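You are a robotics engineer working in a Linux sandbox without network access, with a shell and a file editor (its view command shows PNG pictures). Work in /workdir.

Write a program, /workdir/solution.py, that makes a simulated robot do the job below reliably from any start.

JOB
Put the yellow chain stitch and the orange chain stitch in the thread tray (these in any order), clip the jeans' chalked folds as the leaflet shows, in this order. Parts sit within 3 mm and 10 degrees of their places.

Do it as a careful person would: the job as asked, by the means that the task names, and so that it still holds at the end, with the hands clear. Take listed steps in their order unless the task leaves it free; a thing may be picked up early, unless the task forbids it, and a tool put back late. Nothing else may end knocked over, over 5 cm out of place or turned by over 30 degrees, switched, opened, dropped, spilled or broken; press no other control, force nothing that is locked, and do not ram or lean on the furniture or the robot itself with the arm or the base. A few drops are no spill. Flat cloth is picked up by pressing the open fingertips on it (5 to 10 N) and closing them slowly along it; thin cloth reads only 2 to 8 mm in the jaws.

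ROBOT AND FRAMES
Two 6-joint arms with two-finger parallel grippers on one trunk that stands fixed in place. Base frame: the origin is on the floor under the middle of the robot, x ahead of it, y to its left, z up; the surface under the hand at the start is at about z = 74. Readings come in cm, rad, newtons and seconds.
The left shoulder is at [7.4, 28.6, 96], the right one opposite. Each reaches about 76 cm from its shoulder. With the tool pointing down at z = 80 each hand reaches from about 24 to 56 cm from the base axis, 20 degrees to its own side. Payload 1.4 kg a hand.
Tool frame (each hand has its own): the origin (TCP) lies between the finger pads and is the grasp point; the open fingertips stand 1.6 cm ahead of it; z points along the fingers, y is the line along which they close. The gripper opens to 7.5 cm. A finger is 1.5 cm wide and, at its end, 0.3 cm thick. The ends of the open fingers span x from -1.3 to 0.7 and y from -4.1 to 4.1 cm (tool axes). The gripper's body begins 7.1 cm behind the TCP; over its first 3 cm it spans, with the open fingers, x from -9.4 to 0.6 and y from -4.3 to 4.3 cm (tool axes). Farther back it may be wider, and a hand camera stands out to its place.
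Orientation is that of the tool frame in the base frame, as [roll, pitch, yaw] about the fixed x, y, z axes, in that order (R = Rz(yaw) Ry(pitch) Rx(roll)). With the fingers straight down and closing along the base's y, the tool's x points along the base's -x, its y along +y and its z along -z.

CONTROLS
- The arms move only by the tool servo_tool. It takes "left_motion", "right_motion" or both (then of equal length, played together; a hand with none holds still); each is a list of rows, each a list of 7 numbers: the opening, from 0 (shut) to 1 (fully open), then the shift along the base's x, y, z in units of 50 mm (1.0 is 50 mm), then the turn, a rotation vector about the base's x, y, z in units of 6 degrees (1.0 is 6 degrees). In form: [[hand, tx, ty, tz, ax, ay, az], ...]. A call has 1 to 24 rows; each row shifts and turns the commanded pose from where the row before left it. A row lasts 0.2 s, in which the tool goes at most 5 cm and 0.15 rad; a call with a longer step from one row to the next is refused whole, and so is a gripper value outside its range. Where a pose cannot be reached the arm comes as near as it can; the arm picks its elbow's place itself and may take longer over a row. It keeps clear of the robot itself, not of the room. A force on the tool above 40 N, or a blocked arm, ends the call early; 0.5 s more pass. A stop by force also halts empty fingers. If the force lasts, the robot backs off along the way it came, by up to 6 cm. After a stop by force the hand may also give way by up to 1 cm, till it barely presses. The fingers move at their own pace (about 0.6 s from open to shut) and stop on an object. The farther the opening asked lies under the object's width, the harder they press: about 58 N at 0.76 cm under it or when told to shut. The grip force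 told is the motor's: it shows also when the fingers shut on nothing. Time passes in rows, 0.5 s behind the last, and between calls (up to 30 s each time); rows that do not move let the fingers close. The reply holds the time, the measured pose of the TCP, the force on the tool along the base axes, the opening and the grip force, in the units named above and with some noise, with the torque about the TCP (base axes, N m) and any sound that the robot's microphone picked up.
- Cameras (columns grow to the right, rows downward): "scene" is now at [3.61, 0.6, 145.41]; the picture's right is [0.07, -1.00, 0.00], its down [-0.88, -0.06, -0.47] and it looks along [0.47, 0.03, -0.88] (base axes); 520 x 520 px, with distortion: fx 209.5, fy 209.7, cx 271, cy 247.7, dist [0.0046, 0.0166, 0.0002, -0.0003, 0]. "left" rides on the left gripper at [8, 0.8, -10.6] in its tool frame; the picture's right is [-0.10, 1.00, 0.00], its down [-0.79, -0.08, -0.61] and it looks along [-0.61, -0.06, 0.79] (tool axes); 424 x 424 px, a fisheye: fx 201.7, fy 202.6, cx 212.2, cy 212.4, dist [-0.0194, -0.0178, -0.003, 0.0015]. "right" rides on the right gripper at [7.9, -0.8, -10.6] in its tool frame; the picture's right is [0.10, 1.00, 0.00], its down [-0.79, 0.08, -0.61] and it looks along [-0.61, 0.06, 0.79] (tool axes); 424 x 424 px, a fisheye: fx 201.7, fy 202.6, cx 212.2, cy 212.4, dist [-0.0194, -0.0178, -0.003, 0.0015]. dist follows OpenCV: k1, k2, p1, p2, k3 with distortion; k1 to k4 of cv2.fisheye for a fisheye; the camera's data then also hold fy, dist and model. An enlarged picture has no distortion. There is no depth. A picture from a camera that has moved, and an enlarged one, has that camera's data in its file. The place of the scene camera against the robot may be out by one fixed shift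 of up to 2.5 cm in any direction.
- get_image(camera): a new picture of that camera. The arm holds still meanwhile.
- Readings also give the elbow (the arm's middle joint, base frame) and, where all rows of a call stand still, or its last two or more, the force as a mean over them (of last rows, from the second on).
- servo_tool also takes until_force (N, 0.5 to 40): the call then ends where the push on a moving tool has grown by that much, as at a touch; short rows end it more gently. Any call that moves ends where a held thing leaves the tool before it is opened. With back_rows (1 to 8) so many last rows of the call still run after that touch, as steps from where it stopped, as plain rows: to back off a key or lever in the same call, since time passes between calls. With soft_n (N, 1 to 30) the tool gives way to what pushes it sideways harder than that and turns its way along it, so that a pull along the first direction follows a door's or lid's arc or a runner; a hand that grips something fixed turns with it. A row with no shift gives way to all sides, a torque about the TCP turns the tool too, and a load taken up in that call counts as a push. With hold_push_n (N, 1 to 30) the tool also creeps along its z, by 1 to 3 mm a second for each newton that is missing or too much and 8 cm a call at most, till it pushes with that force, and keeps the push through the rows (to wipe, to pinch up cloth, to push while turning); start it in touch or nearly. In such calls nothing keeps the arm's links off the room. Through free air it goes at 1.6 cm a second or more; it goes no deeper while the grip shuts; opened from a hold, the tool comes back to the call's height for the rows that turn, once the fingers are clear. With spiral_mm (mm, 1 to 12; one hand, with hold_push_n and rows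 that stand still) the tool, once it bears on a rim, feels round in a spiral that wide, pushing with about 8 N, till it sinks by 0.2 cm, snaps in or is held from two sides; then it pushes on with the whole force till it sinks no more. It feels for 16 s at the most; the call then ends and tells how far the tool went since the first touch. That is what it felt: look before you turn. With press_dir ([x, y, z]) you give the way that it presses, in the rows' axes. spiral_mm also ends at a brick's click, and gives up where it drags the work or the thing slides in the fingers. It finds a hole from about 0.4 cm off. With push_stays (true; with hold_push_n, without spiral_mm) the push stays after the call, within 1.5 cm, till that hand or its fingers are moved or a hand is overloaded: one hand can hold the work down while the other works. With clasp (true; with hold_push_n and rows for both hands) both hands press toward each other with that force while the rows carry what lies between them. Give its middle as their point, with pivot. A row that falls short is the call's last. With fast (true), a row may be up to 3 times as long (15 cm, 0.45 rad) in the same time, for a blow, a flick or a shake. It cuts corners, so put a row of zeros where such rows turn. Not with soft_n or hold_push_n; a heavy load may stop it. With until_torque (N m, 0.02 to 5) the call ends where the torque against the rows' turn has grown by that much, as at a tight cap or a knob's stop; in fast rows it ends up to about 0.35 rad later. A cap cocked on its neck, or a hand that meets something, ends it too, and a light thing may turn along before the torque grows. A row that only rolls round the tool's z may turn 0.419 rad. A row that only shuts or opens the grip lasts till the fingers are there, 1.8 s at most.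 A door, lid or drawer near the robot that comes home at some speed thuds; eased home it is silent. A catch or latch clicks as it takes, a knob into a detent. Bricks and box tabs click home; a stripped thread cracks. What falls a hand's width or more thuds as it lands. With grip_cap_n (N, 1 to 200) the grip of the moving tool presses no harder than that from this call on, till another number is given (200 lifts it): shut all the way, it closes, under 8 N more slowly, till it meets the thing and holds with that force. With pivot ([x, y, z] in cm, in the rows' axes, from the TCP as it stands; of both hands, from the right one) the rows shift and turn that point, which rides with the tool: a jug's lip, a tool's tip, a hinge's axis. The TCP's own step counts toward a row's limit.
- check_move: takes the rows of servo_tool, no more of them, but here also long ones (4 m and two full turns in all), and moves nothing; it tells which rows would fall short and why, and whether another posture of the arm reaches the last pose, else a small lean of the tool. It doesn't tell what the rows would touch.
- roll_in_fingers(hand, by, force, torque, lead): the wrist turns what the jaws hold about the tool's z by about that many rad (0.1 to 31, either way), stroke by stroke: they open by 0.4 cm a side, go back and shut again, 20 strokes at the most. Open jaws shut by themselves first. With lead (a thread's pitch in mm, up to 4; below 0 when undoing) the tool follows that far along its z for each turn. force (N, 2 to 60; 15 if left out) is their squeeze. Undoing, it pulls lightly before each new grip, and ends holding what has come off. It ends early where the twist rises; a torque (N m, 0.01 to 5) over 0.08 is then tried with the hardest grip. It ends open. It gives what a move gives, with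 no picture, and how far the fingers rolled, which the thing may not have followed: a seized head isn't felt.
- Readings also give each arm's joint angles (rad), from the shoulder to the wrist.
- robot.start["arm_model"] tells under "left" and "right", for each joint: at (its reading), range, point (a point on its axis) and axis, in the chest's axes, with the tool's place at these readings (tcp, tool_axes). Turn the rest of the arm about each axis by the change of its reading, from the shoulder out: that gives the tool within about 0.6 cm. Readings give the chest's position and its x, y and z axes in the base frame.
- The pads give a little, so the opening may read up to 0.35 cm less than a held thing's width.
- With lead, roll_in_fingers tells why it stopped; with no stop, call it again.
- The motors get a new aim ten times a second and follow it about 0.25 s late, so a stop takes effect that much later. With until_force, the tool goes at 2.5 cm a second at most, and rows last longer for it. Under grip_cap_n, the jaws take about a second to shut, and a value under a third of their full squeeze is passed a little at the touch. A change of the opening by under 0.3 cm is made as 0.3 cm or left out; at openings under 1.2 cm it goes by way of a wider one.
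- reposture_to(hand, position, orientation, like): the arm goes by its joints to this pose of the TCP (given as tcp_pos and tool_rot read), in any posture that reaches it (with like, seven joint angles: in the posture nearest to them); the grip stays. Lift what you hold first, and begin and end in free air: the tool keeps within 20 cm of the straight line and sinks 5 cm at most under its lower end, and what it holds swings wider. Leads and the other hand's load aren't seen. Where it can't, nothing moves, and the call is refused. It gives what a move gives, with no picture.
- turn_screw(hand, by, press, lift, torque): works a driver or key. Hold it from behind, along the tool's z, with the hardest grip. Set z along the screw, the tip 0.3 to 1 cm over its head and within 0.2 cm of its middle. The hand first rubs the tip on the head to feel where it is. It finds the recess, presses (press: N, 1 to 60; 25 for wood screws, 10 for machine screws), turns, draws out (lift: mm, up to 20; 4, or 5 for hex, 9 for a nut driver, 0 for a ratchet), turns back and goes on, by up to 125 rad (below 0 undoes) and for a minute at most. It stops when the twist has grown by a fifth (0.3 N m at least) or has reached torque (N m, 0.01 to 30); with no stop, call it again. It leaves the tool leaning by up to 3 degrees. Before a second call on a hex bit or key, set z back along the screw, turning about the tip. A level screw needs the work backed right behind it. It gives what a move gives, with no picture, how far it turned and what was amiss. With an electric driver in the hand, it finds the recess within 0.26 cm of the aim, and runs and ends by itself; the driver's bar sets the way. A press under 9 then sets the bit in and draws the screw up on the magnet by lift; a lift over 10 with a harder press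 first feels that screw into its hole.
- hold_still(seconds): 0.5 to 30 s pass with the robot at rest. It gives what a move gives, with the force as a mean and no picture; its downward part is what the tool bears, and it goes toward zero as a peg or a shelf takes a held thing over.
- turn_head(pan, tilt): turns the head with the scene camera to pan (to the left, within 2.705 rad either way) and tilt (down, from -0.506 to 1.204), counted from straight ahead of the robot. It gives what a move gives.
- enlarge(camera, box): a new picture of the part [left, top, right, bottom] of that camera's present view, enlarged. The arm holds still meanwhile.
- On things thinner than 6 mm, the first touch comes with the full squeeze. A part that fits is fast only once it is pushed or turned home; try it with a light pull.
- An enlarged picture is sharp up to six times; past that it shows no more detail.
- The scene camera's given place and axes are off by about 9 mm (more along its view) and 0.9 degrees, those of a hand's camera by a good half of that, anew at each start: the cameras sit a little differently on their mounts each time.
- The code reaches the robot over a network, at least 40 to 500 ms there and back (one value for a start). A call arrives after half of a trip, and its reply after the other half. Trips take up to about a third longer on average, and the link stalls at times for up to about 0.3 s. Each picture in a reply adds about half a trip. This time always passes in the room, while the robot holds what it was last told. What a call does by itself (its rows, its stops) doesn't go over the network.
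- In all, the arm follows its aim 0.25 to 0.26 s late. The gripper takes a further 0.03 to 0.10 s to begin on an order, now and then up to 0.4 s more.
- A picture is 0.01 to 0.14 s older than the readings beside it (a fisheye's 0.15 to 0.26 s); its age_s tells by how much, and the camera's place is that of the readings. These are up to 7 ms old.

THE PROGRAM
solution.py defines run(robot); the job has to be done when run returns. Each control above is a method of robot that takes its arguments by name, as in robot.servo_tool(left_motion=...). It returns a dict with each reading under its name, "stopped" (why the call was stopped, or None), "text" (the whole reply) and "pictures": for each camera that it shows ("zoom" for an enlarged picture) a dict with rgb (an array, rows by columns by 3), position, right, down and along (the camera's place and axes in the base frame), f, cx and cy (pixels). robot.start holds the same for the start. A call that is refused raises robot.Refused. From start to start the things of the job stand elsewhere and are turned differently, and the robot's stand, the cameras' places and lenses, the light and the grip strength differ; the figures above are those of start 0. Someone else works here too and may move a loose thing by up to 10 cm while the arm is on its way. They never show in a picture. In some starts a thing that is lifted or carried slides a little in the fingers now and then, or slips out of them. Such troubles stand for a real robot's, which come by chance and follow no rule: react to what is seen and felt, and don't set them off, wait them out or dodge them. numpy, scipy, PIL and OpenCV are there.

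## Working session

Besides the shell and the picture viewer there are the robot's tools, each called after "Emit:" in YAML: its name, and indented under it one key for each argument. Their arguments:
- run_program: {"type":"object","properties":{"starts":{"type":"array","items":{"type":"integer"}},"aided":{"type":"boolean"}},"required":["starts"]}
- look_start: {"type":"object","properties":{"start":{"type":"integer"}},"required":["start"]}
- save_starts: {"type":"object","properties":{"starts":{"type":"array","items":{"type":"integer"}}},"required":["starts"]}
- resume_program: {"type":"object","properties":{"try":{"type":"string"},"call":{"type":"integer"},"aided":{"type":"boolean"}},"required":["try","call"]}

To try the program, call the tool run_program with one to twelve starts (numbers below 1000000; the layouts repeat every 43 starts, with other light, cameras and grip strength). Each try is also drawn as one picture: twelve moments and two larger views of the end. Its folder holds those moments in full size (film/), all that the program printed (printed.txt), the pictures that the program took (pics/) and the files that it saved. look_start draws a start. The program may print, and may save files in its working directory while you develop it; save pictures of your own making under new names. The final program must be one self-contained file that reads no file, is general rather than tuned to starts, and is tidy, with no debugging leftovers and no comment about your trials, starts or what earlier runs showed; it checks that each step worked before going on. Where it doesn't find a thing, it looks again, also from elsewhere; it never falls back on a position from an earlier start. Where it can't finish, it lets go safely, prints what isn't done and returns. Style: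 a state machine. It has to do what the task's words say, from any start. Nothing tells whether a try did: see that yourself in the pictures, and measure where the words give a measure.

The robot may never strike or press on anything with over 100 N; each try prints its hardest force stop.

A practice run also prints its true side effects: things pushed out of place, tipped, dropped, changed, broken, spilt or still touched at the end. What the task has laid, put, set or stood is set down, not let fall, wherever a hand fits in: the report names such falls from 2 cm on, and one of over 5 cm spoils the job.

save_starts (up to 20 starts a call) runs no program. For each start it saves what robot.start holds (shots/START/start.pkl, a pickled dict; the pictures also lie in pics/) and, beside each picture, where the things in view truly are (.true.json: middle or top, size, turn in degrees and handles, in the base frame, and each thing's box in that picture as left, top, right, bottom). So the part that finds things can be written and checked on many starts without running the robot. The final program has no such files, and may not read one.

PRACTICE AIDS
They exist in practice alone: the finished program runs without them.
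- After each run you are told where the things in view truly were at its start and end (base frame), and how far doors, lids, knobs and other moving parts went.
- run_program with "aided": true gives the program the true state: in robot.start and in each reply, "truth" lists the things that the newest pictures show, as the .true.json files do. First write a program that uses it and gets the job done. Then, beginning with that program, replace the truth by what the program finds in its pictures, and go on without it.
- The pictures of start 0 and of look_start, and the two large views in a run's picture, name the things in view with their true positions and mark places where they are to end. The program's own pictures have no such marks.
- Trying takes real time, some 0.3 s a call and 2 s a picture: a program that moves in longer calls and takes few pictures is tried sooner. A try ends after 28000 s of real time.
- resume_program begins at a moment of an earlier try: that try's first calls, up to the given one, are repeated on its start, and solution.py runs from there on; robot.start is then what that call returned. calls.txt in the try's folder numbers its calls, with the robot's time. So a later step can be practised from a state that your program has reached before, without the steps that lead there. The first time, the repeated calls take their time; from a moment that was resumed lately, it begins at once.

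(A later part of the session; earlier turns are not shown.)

```bash
cd /workdir && ls src && cat build.sh && wc -l src/*.py && cat src/f_threads.py
```

```text
a_geometry.py
b_view.py
c_arm.py
d_terrain.py
dev_survey.py
dev_wrap.py
e_clips.py
f_threads.py
g_plan.py
h_station.py
i_job.py
#!/bin/bash
# build.sh [extra dev lines]  |  build.sh final
cd /workdir
if [ "$1" = final ]; then cat src/[a-z]_*.py > solution.py; else cat src/[a-z]_*.py src/dev_wrap.py > solution.py; echo -e "$1" >> solution.py; fi
python -c "import solution" && wc -l solution.py
   130 src/a_geometry.py
   254 src/b_view.py
   308 src/c_arm.py
    63 src/d_terrain.py
    83 src/dev_survey.py
    99 src/dev_wrap.py
   165 src/e_clips.py
    82 src/f_threads.py
   131 src/g_plan.py
   175 src/h_station.py
   446 src/i_job.py
  1936 total


# ---------------------------------------------------------------- finding the tray and the threads

def beyond_rim(points, tray):
    """How far points lie outside the tray, seen from above; negative within it."""
    return (np.abs(apply(inverse(tray), points)[..., :2]) - TRAY_HALF).max(-1)


def fit_tray(views, tray):
    """The tray's pose at which it covers most of what looks white on the green mat; tray itself if it still does."""
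    spots = lattice(np.linspace(-16, 16, 49), np.linspace(16.5, 36, 30), (MAT_Z,))
    rays, whiteness = [], []
    for view in views:
        seen, camera = spots[view.shows(spots)], view.pose[:3, 3]
        level = sample(view.log, view.project(seen)).min(1)
        dark, bright = np.percentile(level, (5, 97)) if len(seen) > 100 else (0, 0)
        if bright - dark > 0.5:
            whiteness.append(np.tanh(6 * (level - dark) / (bright - dark) - 2.7))
            rays.append(seen + (camera - seen) * np.array([0.3, TRAY_RIM - MAT_Z])[:, None, None] / (camera[2] - MAT_Z))
    if not rays:
        return tray

    def covered(places):
        outside = np.minimum(*(beyond_rim(points, tray @ planar(places)) for points in np.concatenate(rays, 1)))
        return np.clip(0.5 - outside, 0, 1) @ np.concatenate(whiteness)

    place = search(covered, np.array([5, 5, 0.25]), 200)
    return tray @ planar(place) if covered(place) > covered(np.zeros(3)) + 25 else tray


def thread_pixels(view, scale):
    """The pixels on thin yellow or orange lines in an enlarged view of about scale pixels a cm."""
    red, _, blue = np.moveaxis(np.log(cv2.GaussianBlur(view.rgb, (0, 0), 0.8) + 12), -1, 0)
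    kernel = cv2.getStructuringElement(cv2.MORPH_ELLIPSE, (2 * int(0.2 * scale) + 5,) * 2)
    warmth = cv2.morphologyEx(red - blue, cv2.MORPH_TOPHAT, kernel)
    inside = cv2.erode(view.clear, kernel, borderValue=0) > 0
    for rim in ring(rectangle(*np.add(MAT_HALF, 0.4))):                     # the board's rim is such a line too
        inside &= view.footprint((along([rim], MAT_Z - 0.4, 2)[0][:, None] + corners((0.6, 0.6, 0.5))).reshape(-1, 3)) == 0
    return np.argwhere((warmth > 0.2) & (warmth > 0.6 * cv2.dilate(warmth, kernel)) & inside)[:, ::-1]


def shows_thread(view, point):
    scale = view.pixels_per_cm(point)
    return (length(thread_pixels(view, scale) - view.project([point])) < 0.7 * scale).sum() > 0.3 * scale


def find_strands(views, terrain):
    """Points on each stretch of thread in enlarged views, taking it to lie draped over the things."""
    drape, points = terrain.drape(), []
    for view in views:
        camera = view.pose[:3, 3]
        hits = view.hit(thread_pixels(view, view.picture['f'] / (camera[2] - MAT_Z)), terrain, drape)
        points.append(hits[camera[2] - hits[:, 2] > 0.62 * length(camera - hits)])           # not seen at a graze
    points = np.vstack(points)
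    return link_up(points[~is_trimming(points)])


def is_trimming(points):
    """Which points lie on thin warm-coloured things that are no loose thread: racks and stitching."""
    x, y = np.abs(points[:, 0]), points[:, 1]
    stitched = (x < 1.6) & (y < 11.2) | ((x < 0.9) | (np.abs(x - FOLDS[1][0]) < 1.0)) & (y < 15.2)
    return stitched | (x > 21) | (y < -20)


def link_up(points, shortest=2.5):
    """The points thinned out and grouped into strands, without the specks."""
    if not len(points):
        return []
    cells = np.unique(np.round(points[:, :2] / STRAND_CELL), axis=0, return_inverse=True)[1].ravel()
    points = np.stack([np.bincount(cells, column) for column in points.T], 1) / np.bincount(cells)[:, None]
    count, labels = connected_components(cdist(points[:, :2], points[:, :2]) < 0.55)
    return [strand for strand in (points[labels == k] for k in range(count)) if length(np.ptp(strand, axis=0)) > shortest]


def in_tray(points, tray):
    return (np.abs(apply(inverse(tray), points)[:, :2]) < np.subtract(TRAY_HALF, 0.3)).all(1)


def from_seam(points):
    """How far points lie from where the chain stitches leave the seam."""
    return cdist(points, lattice((-SEAM_X, SEAM_X), (SEAM_END,), (JEANS_Z,))).min(1)
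```

```bash
cd /workdir && cat src/h_station.py
```

```text
# ---------------------------------------------------------------- the robot, and what it knows of the table

class Station:
    """Takes and locates pictures, and moves one arm at a time clear of all that is known to be on the table."""
    HEAD_POSES = ((0, 1.05), (0.25, 0.95), (-0.25, 0.95), (0, 1.2))
    TOURS = {'left': (((0, 20), 0, 10, 28), ((0, 18), -60, 10, 24), ((0, 20), 40, 25, 22), ((0, 8), -20, 30, 22),
                      ((0, 16), -90, 15, 20), ((0, 24), 20, 20, 26)),
             'right': (((0, -26), 0, 10, 28), ((0, -30), 60, 10, 24), ((0, -30), -60, 20, 24), ((-3, -20), 30, 30, 22),
                       ((0, -24), -30, 10, 20), ((5, -28), 20, 20, 26))}          # point, heading, tilt, distance
    AHEAD = np.array([43.0, 0.0, 0.0])            # the middle of the area in which the board is sought

    def __init__(self, robot):
        self.robot = robot
        self.arms = self.left, self.right = Arm(robot, 'left'), Arm(robot, 'right')
        self.clips = []                           # the clips that stand or lie somewhere
        self.scene = None                         # the scene camera's whole view
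        self.overviews = []                       # its latest enlarged views with no arm in the way
        self.adopt(planar(self.AHEAD))

    def adopt(self, board):
        """Start afresh from this pose of the board in the robot's base frame."""
        self.tray = planar((0, TRAY_Y, 0))
        self.unlocated = 0                        # hand pictures in a row that could not be located
        for arm in self.arms:
            arm.calibration.reset(board)

    def others(self, clip=None):
        return [other for other in self.clips if other is not clip]

    def terrain(self, without=None):
        return Terrain(self.tray, self.others(without))

    # ---- moving

    def go(self, arm, goal, load=None):
        """Travel to goal with the other arm out of the way. load gives the points of a held thing in the tool frame."""
        self.park(self.right if arm is self.left else self.left)
        self.travel(arm, goal, load)

    def travel(self, arm, goal, load=None):
        terrain, points = self.terrain(), arm.hull(arm.opening)
        points = points if load is None else np.vstack([points, load])
        arm.travel(goal, lambda path: terrain.clearance(path, points, 1.0).min())

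    def park(self, *arms):
        for arm in arms:
            if not arm.parked:
                side = 1 if arm is self.left else -1
                self.travel(arm, arm.calibration.true(rigid(pointing(30 * side, 15), (28, 43 * side, 101))))
                arm.parked = True

    def viewpoint(self, arm, point, heading, tilt, distance):
        """The free tool pose nearest to this heading, tilt and distance that shows point. Also how near it is."""
        options = lattice(np.arange(-120, 121, 10), np.arange(-10, 51, 5), distance + np.array([-2, 0, 3, 7]))
        rotations = pointing(options[:, 0], options[:, 1])
        ahead = arm.calibration.eye()[:3, 3] + options[:, 2:] * (-0.26, 0, 0.966)
        poses = rigid(rotations, point - (rotations @ ahead[..., None])[..., 0])
        free = (arm.slack(poses) > 0.8) & (self.terrain().clearance(poses, arm.hull(arm.opening), 1.0) > 1.5)
        cost = (((options - (heading, tilt, distance)) / (20, 10, 3)) ** 2).sum(1) + 1e3 * ~free
        return poses[cost.argmin()], cost.min()

    def visit(self, arm, point, heading, tilt, distance):
        """Bring a hand's camera to a viewpoint; the other hand stands in where this one cannot get near."""
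        options = {hand: self.viewpoint(hand, point, heading, tilt, distance) for hand in self.arms}
        arm = min(options, key=lambda hand: options[hand][1] + 25 * (hand is not arm))
        self.go(arm, options[arm][0])
        return arm

    # ---- seeing

    def enlarge(self, camera, view, points):
        """An enlarged view of the part of view that shows the points."""
        pixels, size = view.project(points), len(view.rgb)
        half = np.clip(np.ptp(pixels, axis=0).max() / 2, size / 12, size * 0.4)
        middle = np.clip((pixels.max(0) + pixels.min(0)) / 2, half, size - half)
        while view.fisheye and length(np.abs(middle - size / 2) + half) > 0.55 * size:       # stay within the lens's circle
            middle, half = middle + 0.02 * (size / 2 - middle), max(0.98 * half, size / 12)
        reply = self.robot.enlarge(camera=camera, box=[int(edge) for edge in (*(middle - half), *(middle + half))])
        return View(reply['pictures']['zoom'], view.pose)

    def locate(self, views, spread, clips):
        """Fit the views' common pose to the board's lines, trying the grid's neighbouring squares if need be."""
        guess = views[0].pose
        bare = [view.without([clip.corners(0.3) for clip in clips]) for view in views]

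        def starts():
            if spread[:3].max() + 20 * spread[3:].max() < 0.9:
                yield guess, spread
            for wide in (spread * 1.2, np.maximum(2 * spread, np.repeat([1.5, 0.03], 3))):
                step, _ = search_outlines(bare[0], (MAT_OUTLINE, JEANS_OUTLINE), lambda trials: nudge(guess, trials), wide)
                yield nudge(guess, step), wide
            for x, y in ((0, 1), (0, -1), (1, 0), (-1, 0)):
                yield planar((x * GRID_PITCH[0], y * GRID_PITCH[1], 0)) @ nudge(guess, step), wide

        for pose, prior in starts():
            for view in bare:
                view.pose = pose
            fix = fit_lines(bare, prior, self.tray)
            if fix.good and (np.abs(gap(fix.pose, guess)) < 4.5 * spread).all():
                for view in views:
                    view.pose = fix.pose
                return fix
        return None

    def look(self, arm, *regions, held=None):
        """The hand's whole view and enlarged views of the regions (point clouds), located; the arm learns from it."""
        arm.rest()
        read, calibration = arm.reading(), arm.calibration
        views = [View(self.robot.get_image(camera=arm.side)['pictures'][arm.side], arm.pose() @ calibration.eye())]
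        views += [self.enlarge(arm.side, views[0], points) for points in regions]
        for view in views:
            view.hide_hand(arm.width(), calibration.eye())
        fix = self.locate(views, calibration.uncertainty(read), self.clips + ([held] if held else []))
        self.unlocated = 0 if fix else self.unlocated + 1
        if fix:
            calibration.learn(read, fix)
        return views

    def look_past(self, arm, points):
        """An enlarged scene view of the points in which whatever the arm hides does not count."""
        return self.enlarge('scene', self.scene, points).without(arm.bodies())

    def overview(self):
        """Park both arms, and take enlarged scene views of the clips' side, the jeans and the tray's side."""
        self.park(*self.arms)
        self.overviews = [self.enlarge('scene', self.scene, lattice((-20, 20), ys, (76,)))
                          for ys in ((-60, -16), (-22, 18), (12, 52))]
        self.find_tray(self.overviews[-1])

    def find_board(self, attempt):
        """Find the board with the scene camera, and locate that camera on it. Tells whether that worked."""
        self.park(*self.arms)
        pan, tilt = self.HEAD_POSES[attempt % len(self.HEAD_POSES)]
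        self.robot.turn_head(pan=pan, tilt=tilt)
        picture = self.robot.get_image(camera='scene')['pictures']['scene']
        camera = reported_pose(picture)
        table = self.enlarge('scene', View(picture, camera), lattice((20, 70), (-60, 50), (MAT_Z,)))
        place, contrast = search_outlines(table, (MAT_OUTLINE, JEANS_OUTLINE),
                                          lambda trials: inverse(planar(trials + self.AHEAD)) @ camera, np.array([10, 12, 0.1]))
        self.adopt(planar(place + self.AHEAD))
        self.scene = View(picture, inverse(planar(place + self.AHEAD)) @ camera)
        if contrast < 0.25:
            return False
        table.pose = self.scene.pose
        self.overview()
        fix = self.locate([table, *self.overviews], np.repeat([1.5, 0.02], 3), [])
        if fix:
            self.scene.pose = fix.pose
        return bool(fix)

    def find_tray(self, view):
        """Search a view for the tray's outline, and take its place from there if it has been moved."""
        finds = [search_outlines(view, [TRAY_OUTLINE], lambda trials: inverse(self.tray @ planar(trials)) @ view.pose,
                                 np.array(spread)) for spread in ((0.5, 0.5, 0.02), (6, 6, 0.3))]
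        place, contrast = finds[int(finds[1][1] > finds[0][1] + 0.15)]
        if contrast > 0.3 and length(place * (1, 1, 13)) > 1.5:
            self.tray = self.tray @ planar(place)

    def calibrate(self, arm):
        """Look at the board from several sides until the arm's readings can be trusted. Tells whether they can."""
        calibration, fingers = arm.calibration, []
        arm.opening = FULL_OPENING
        for (x, y), *direction in self.TOURS[arm.side]:
            point = np.array([x, y, MAT_Z])
            self.go(arm, self.viewpoint(arm, point, *direction)[0])
            whole = self.look(arm, point + corners((9, 9, 0)))[0]
            if len(fingers) < 2:
                fingers.append(self.enlarge(arm.side, View(whole.picture, calibration.nominal_eye),
                                            FINGERTIPS + corners((0, 5.5, 0))))
                calibration.tips = find_fingertips(fingers, calibration.nominal_eye, arm.width())
            if len(calibration.sightings) >= 4:
                return True
        return False
```

```bash
cd /workdir && cat src/i_job.py
```

```text
# ---------------------------------------------------------------- the job

class Stuck(Exception):
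    """A step has been tried too often."""


class Job:
    """The state machine. Each state is a method that returns the next state."""
    THREAD_VIEWS = ((False, (0, 16), -85, 10, 25), (True, (0, -1), -85, 0, 26), (True, (0, 1), 80, 0, 26))
    SWEEP = ((0, -28), (-10, -38), (10, -38), (-12, -20), (12, -20), (0, -48), (0, -8), (0, 8), (0, 24), (-18, 0))
    FED = 0.6                                     # height over its seat at which a clip's jaws straddle the fold

    def __init__(self, robot):
        self.station = Station(robot)
        self.mishaps = (Blocked, robot.Refused, ValueError)
        self.tries = Counter()
        self.clean_looks = 0                      # views in a row that showed no thread outside the tray
        self.filled_tray = None                   # where the tray was when the threads were seen in it
        self.marks = [(colour, mark) for colour, marks in MARKS.items() for mark in marks]
        self.placed = {}                          # the clips that were seen to sit right, by their mark's number
        self.unseen = []                          # the clips that have not been seen from close by yet
        self.grasp = self.strand = self.clip = self.planner = self.held = self.goal = None
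        self.doubted = np.zeros(3)                # where a clip was last missed; one found there again is trusted
        self.holding = None                       # 'thread' or 'clip' while a hand holds one

    def run(self):
        state = self.survey
        while state:
            try:
                state = state()
            except self.mishaps:
                state = self.recover
            except Stuck as trouble:
                print('Stopping:', trouble)
                state = self.give_up
        self.report()

    def count(self, what, most):
        """Count one more try of something and return how many went before."""
        if self.tries[what] >= most:
            raise Stuck(f'could not {what}')
        self.tries[what] += 1
        return self.tries[what] - 1

    def threads_done(self):
        return self.filled_tray is self.station.tray

    def report(self):
        if not self.threads_done():
            print('Not done: the chain stitches are not both in the thread tray.')
        for number, (colour, mark) in enumerate(self.marks):
            if number not in self.placed:
                print(f'Not done: no {colour} clip sits right at the mark at x = {mark[0]:.1f}, y = {mark[1]:.1f} cm.')

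    # ---- getting started

    def survey(self):
        """Find the board with the scene camera, and calibrate both arms on it."""
        station = self.station
        station.clips, self.placed, self.unseen = [], {}, []
        if not station.find_board(self.count('find the board', 8)):
            return self.survey
        if not all(station.calibrate(arm) for arm in (station.right, station.left)):
            return self.survey
        return self.find_thread

    # ---- the threads

    def find_thread(self):
        """Look over the seam's end, the tray and their surroundings. Thread outside the tray is to be taken next."""
        station = self.station
        self.count('get the threads into the tray', 40)
        if station.unlocated > 3:
            return self.survey
        at_tray, (x, y), *direction = self.THREAD_VIEWS[self.clean_looks]
        middle = apply(station.tray if at_tray else np.eye(4), [(x, y, MAT_Z)])[0]
        arm = station.visit(station.left, middle, *direction)
        whole, *views = station.look(arm, *(middle + corners((9, 9, 0)) + (x, 0, 0) for x in (-7.5, 7.5)))
        station.find_tray(whole)
        strands = find_strands([view.without([clip.corners(0.3) for clip in station.clips]) for view in views],
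                               station.terrain())
        stray = [strand for strand in strands if (~in_tray(strand, station.tray)).sum() > 1]
        if stray:
            self.strand, self.clean_looks = min(stray, key=lambda strand: from_seam(strand).min()), 0
            return self.reach_thread
        self.clean_looks = (self.clean_looks + 1) % len(self.THREAD_VIEWS)
        if self.clean_looks:
            return self.find_thread
        self.filled_tray = station.tray
        return self.find_clips

    def is_sewn(self):
        return from_seam(self.strand).min() < 3.5

    def reach_thread(self):
        """Hover over the thread and make sure that it is still there."""
        station, strand, arm = self.station, self.strand, self.station.left
        wanted = from_seam(strand) > from_seam(strand).max() - 3 if self.is_sewn() else ~in_tray(strand, station.tray)
        self.grasp = thread_grasp(arm, strand, wanted, station.terrain())
        if not np.isfinite(self.grasp.cost):
            self.count('reach a thread', 4)
            return self.find_thread
        arm.opening = THREAD_OPENING
        station.go(arm, raised(self.grasp.tool, HOVER))
        pinch = strand[length(strand - apply(self.grasp.tool, [PINCH])).argmin()]
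        view = station.look(arm, pinch + corners((3, 3, 0)))[1]
        return self.pinch_thread if shows_thread(view, pinch) else self.find_thread

    def pinch_thread(self):
        arm, tool = self.grasp.arm, self.grasp.tool
        arm.glide(tool, pace=0.7)
        arm.settle(tool)
        if self.station.terrain().clearance(tool, FINGERTIPS, 0) < 0.3:
            arm.shift(-0.6 * UP)                  # the fingertips must bear on the ground to get under a thread
        arm.grip(0, grip_cap_n=200)
        self.holding = 'thread'
        return self.pull_thread if self.is_sewn() else self.lift_thread

    def pull_thread(self):
        """Draw the thread out along its seam."""
        arm, tool = self.grasp.arm, self.grasp.tool
        end = np.array([0, SEAM_END + THREAD_LENGTH + 2.3, 80.5])
        start = np.r_[tool[:2, 3], end[2]]
        heading = np.degrees(np.arctan2(-tool[1, 0], -tool[0, 0]))
        arm.glide(rigid(tool[:3, :3], start + 2 * (end - start) / length(end - start)), arm.leaning(end, heading), pace=0.8)
        return self.lift_thread

    def laying_path(self):
        """Tool poses from high over one end of the tray to low over the other, with the thread trailing behind."""
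        arm, tool, tray = self.grasp.arm, self.grasp.tool, self.station.tray
        near = self.strand[length(self.strand - tool[:3, 3]) < 5]
        side = -np.sign(dot(near.mean(0) - apply(tool, [PINCH])[0], tool[:3, 0] * (1, 1, 0)))
        lane = self.tries['lay the threads'] % 2
        profile = ((5.5, 102), (5.5, 96), (1.5, 88), (-4, 81), (-8.5, 78.2), (-8.5, TRAY_FLOOR + 2))
        return [arm.leaning(point, np.degrees(np.arctan2(tray[1, 0], tray[0, 0])))
                for point in apply(tray, [(side * x, lane, z) for x, z in profile])]

    def lift_thread(self):
        """Lift the thread until it hangs still over the tray, and make sure that the tray is still there."""
        station, arm, tray = self.station, self.grasp.arm, self.station.tray
        self.count('lay the threads', 16)
        top = self.laying_path()[0]
        arm.glide(raised(arm.pose(), min(6, top[2, 3] - arm.pose()[2, 3])), top, pace=1.2)
        arm.rest(4.0)
        station.find_tray(station.look(arm)[0])
        return self.lay_thread if station.tray is tray else self.lift_thread

    def lay_thread(self):
        arm, path = self.grasp.arm, self.laying_path()
        arm.glide(*path[1:], pace=0.7)
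        arm.grip(THREAD_OPENING + 1)
        self.holding = None
        arm.glide(raised(path[-1], 6))
        return self.find_thread

    # ---- finding the clips

    def next_mark(self):
        return next((number for number in range(len(self.marks)) if number not in self.placed), None)

    def seat(self, number):
        """The pose of a clip that sits right at a mark."""
        colour, (x, y) = self.marks[number]
        return rigid(turn(UP * np.pi / 2), (x, y, JEANS_Z + CLIP_SIZE[colour][2] / 2))

    def loose(self, colour):
        return [clip for clip in self.station.clips if clip.colour == colour and clip not in self.placed.values()]

    def finder(self, views, clip):
        return ClipFinder(views, clip.colour, self.station.terrain(), self.station.others(clip))

    def forget(self, clip):
        self.station.clips = self.station.others(clip)
        self.unseen = [other for other in self.unseen if other is not clip]
        self.placed = {number: other for number, other in self.placed.items() if other is not clip}

    def add_missing(self, views):
        """Search the views for as many clips as are not accounted for."""
        station = self.station
        for colour, marks in MARKS.items():
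            missing = len(marks) - sum(clip.colour == colour for clip in station.clips)
            found = ClipFinder(views, colour, station.terrain(), station.clips).all(PLACES, missing) if missing else []
            station.clips += found
            self.unseen += found

    def find_clips(self):
        """Bring the list of clips up to date from the scene camera."""
        station = self.station
        self.count('find the clips', 40)
        station.overview()
        for clip in list(station.clips):
            if self.finder(station.overviews, clip).refine(clip.pose, SLIDE * 0.3)[1].match < 0.5:
                self.forget(clip)
        self.add_missing(station.overviews)
        return self.inspect_clips

    def sweep(self):
        """Search one more part of the table for a missing clip, with a hand's camera."""
        station = self.station
        attempt = self.count('find a missing clip', 2 * len(self.SWEEP))
        point = np.array([*self.SWEEP[attempt % len(self.SWEEP)], MAT_Z])
        arm = station.visit(station.right if point[1] < 5 else station.left, point, (-20, 40)[attempt >= len(self.SWEEP)], 15, 28)
        self.add_missing(station.look(arm, point + corners((13, 13, 0)))[1:])
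        return self.inspect_clips

    def inspect_clips(self):
        """Look from close by at the clips that were only seen from afar."""
        station = self.station
        if not self.unseen:
            return self.choose_clip
        self.count('inspect the clips', 60)
        group = sorted(self.unseen, key=lambda clip: length(clip.position - self.unseen[0].position))[:2]
        group = [clip for clip in group if length(clip.position - group[0].position) < 7]
        middle = np.mean([clip.position for clip in group], 0)
        heading = (-50, 30, 80)[self.tries['find the clips'] % 3]          # another side after each new search
        arm = station.visit(station.right if middle[1] < 5 else station.left, middle, heading, 15, 20)
        views = station.look(arm, *(clip.position + corners((3.5, 3.5, 1)) for clip in group))
        for clip, view in zip(group, views[1:]):
            places = clip.position[:2] + lattice(*[np.linspace(-2, 2, 11)] * 2)
            found = self.finder([view], clip).best(places)
            if found and length(found.position - clip.position) > 0.3 or found and found.match < 0.85:
                both = self.finder([view, *station.overviews], clip).best(places)
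                found = both if both and both.match > 0.75 else found
            if found:
                clip.pose = found.pose
                self.unseen.remove(clip)
            else:
                self.forget(clip)
        return self.inspect_clips

    # ---- placing a clip

    def choose_clip(self):
        """Choose the clip for the next mark, and the hand and grip to take it with."""
        station, number = self.station, self.next_mark()
        if station.unlocated > 5:
            return self.survey
        if not self.threads_done():
            return self.find_thread
        if number is None:
            return self.final_check
        seat, clips = self.seat(number), self.loose(self.marks[number][0])
        if not clips:
            return self.sweep if self.count('look for a missing clip', 60) % 3 else self.find_clips
        self.count(f'clip mark {number + 1}', 12)
        in_the_way = [clip for clip in clips if length((clip.position - seat[:3, 3])[:2]) < 2.5]
        planners = {clip: Planner(station.arms, clip, seat, station.terrain(clip))
                    for clip in in_the_way or ([self.clip] if self.clip in clips else clips)}
        grasps = {clip: planner.pick(clip.pose) for clip, planner in planners.items()}
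        if min(grasp.cost for grasp in grasps.values()) > 6:
            for clip, planner in planners.items():
                planner.include_rests()
                grasps[clip] = planner.pick(clip.pose)
        self.clip = min(grasps, key=lambda clip: grasps[clip].cost)
        self.grasp, self.planner = grasps[self.clip], planners[self.clip]
        if np.isfinite(self.grasp.cost):
            return self.reach_clip
        for clip in planners:
            self.forget(clip)
        return self.find_clips

    def reach_clip(self):
        """Hover over the clip and make sure that it is still there."""
        station, clip, (arm, tool, width, room, _) = self.station, self.clip, self.grasp
        arm.opening = width + room
        station.go(arm, raised(tool, HOVER))
        view = station.look(arm, clip.position + corners((3, 3, 1)))[1]
        found = self.finder([view], clip).refine(clip.pose, SLIDE)[1]
        step = gap(found.pose, clip.pose)
        if found.match > 0.55 and length(step[3:]) < 0.3:
            if length(step[:3]) > 0.3:
                self.grasp, clip.pose = self.grasp._replace(tool=found.pose @ inverse(clip.pose) @ tool), found.pose
        elif length(clip.position - self.doubted) > 0.3:
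            self.doubted = clip.position
            self.forget(clip)
            return self.find_clips
        return self.grip_clip

    def grip_clip(self):
        """Close the fingers on the clip, and check by their width that they hold it as planned."""
        clip, (arm, tool, width, *_) = self.clip, self.grasp
        arm.glide(raised(tool, HOVER), tool, pace=0.8)
        arm.settle(tool)
        arm.grip(0, grip_cap_n=30)
        self.forget(clip)
        held, felt, other_width = inverse(arm.pose()) @ clip.pose, arm.width() + PAD_GIVE, clip.size[:2].sum() - width
        if width < 2 and abs(felt - width) > abs(felt - other_width) + 0.06:
            held, width = held @ planar((0, 0, np.pi / 2)), other_width
        if abs(felt - width) > 0.28:
            return self.let_go
        self.held, self.grasp, self.holding = squared_up(held), self.grasp._replace(width=width), 'clip'
        return self.carry_clip

    def load(self):
        return apply(self.held, corners(self.clip.size / 2))

    def carry_clip(self):
        """Carry the clip to just over its mark, or over a rest on the way there."""
        arm = self.grasp.arm
        self.count(f'carry a clip to mark {self.next_mark() + 1}', 20)
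        self.goal = self.planner.place(arm, self.held, self.grasp.width)
        if self.goal is None:
            return self.let_go
        sunk = -self.station.terrain().clearance(self.goal, lattice(*np.linspace(-0.5, 0.5, 3) * self.clip.size[:, None]), 0.25)
        self.station.go(arm, raised(self.goal @ inverse(self.held), 0.6 + max(sunk, 0.4)), self.load())
        return self.feed_clip

    def sight_load(self):
        """See exactly where the hand is and how the clip sits in it. Tells whether it sits about as it did."""
        station, arm, clip = self.station, self.grasp.arm, self.clip
        clip.pose = arm.pose() @ self.held
        region = clip.position + corners((2.5, 2.5, 2))
        views = [station.look(arm, region, held=clip)[1], station.look_past(arm, region)]
        if not self.has_clip():
            raise Blocked('the clip has left the fingers')
        clip.pose = arm.pose() @ self.held
        found = refit_held(views, arm.pose(), clip, station.terrain(), station.clips)
        self.held, slip = inverse(arm.pose()) @ found.pose, gap(found.pose, clip.pose)
        return length(slip[:3]) < 0.7 and length(slip[3:]) < 0.2

    def has_clip(self):
        return self.holding == 'clip' and self.grasp.arm.width() > 0.6

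    def aim(self, height):
        """The tool's pose with the clip at height over its goal, and the clip's foot in the tool frame."""
        tool = raised(self.goal @ inverse(self.held), height)
        return tool, apply(inverse(tool), [(*self.goal[:2, 3], JEANS_Z + height)])[0]

    def lower(self, height, steer):
        """Bring the clip down to height over its goal, holding it on course in x and y as far as steer says.

        Tells whether it got there, rather than being held up.
        """
        arm, (tool, foot) = self.grasp.arm, self.aim(height)
        for _ in range(14):
            miss = arm.miss(tool, foot)
            if miss[2] > -0.12 or arm.strains():
                break
            sideways = miss[:2] * steer
            arm.shift(np.r_[np.clip(0.8 * sideways, -0.3, 0.3), max(miss[2], -0.45) * (length(sideways) < 0.16)], foot)
        return miss[2] > -0.4

    def back_off(self):
        self.grasp.arm.glide(raised(self.grasp.arm.pose(), 2))
        return self.carry_clip

    def feed_clip(self):
        """Lower the clip until its jaws are over the fold."""
        arm = self.grasp.arm
        if not self.sight_load():
            return self.back_off
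        tool, foot = self.aim(self.FED)
        arm.settle(raised(tool, -arm.miss(tool, foot)[2]), foot)
        return self.set_clip if self.lower(self.FED, (1, 0.6)) else self.back_off

    def at_mark(self):
        return length(self.goal[:3, 3] - self.seat(self.next_mark())[:3, 3]) < 0.5

    def set_clip(self):
        """Make sure that the jaws have not missed the fold, and set the clip down. At a mark it is pressed home."""
        arm = self.grasp.arm
        if not self.sight_load() or self.at_mark() and abs(arm.miss(*self.aim(0))[0]) > 0.4:
            return self.back_off
        self.lower(0, (0, 1))
        for _ in range(4 if self.at_mark() else 1):
            if arm.lead()[2] > -0.8:
                arm.shift(-UP * (0.9 if self.at_mark() else 0.3))
        arm.shift(-0.7 * arm.lead()[2] * UP)
        return self.release_clip

    def release_clip(self):
        arm, clip = self.grasp.arm, self.clip
        arm.grip(self.grasp.width + JAW_ROOM)
        self.holding, clip.pose = None, self.goal
        self.station.clips.append(clip)
        arm.glide(raised(arm.pose(), HOVER + 1), pace=0.8)
        return self.check_clip

    def sits_right(self, pose, number, tolerance):
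        seat = self.seat(number)
        error = min((gap(pose, place) for place in (seat, seat @ HALF_TURN)), key=lambda step: length(step[3:]))
        return (np.abs(error[:3]) < (0.3, tolerance, 0.3)).all() and length(error[3:]) < 0.13

    def check_clip(self):
        """See the clip with the hand's camera and the scene's. It counts as placed only if it sits right at its mark."""
        station, clip, number = self.station, self.clip, self.next_mark()
        views = station.look(self.grasp.arm, clip.position + corners((2.5, 2.5, 2)))[1:]
        station.overview()
        found = self.finder(views + station.overviews, clip).refine(clip.pose, ANY_WAY * 0.3)[1]
        if found.match < 0.7:
            self.forget(clip)
            return self.find_clips
        clip.pose = found.pose
        if self.sits_right(clip.pose, number, 0.15 if self.tries[f'clip mark {number + 1}'] < 5 else 0.24):
            self.placed[number] = clip
        return self.choose_clip

    # ---- ending, and getting out of trouble

    def final_check(self):
        """With the hands clear, see that all is still in its place."""
        station = self.station
        station.overview()
        for number, clip in list(self.placed.items()):
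            found = self.finder(station.overviews, clip).refine(clip.pose, SLIDE[1:2])[1]
            if found.match < 0.55 or not self.sits_right(found.pose, number, 0.28):
                self.forget(clip)
        return None if self.next_mark() is None and self.threads_done() else self.find_clips

    def put_down(self):
        """Lower whatever the hand holds onto what lies under it, open the fingers and rise."""
        arm = self.grasp.arm
        if self.holding == 'thread' or self.has_clip():
            points = np.vstack([arm.hull(arm.width() + JAW_ROOM), *([self.load()] if self.has_clip() else [])])
            arm.glide(raised(arm.pose(), min(0, 0.1 - self.station.terrain().clearance(arm.pose(), points, 0))))
        if arm.opening == 0:
            arm.grip(min(arm.width() + JAW_ROOM, FULL_OPENING))
        self.holding = None
        arm.glide(raised(arm.pose(), HOVER + 1))

    def let_go(self):
        self.put_down()
        return self.find_clips if self.threads_done() else self.find_thread

    def recover(self):
        """After a move that was stopped, or a load that was lost: get clear, then go on or look afresh."""
        self.count('move freely', 20)
        if self.has_clip():
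            return self.back_off
        if self.holding == 'thread':
            return self.lift_thread
        return self.let_go if self.grasp and not self.grasp.arm.parked else self.survey

    def give_up(self):
        try:
            if self.holding:
                self.put_down()
            self.station.park(*self.station.arms)
        except self.mishaps:
            print('A hand could not be moved clear.')


def run(robot):
    Job(robot).run()
```

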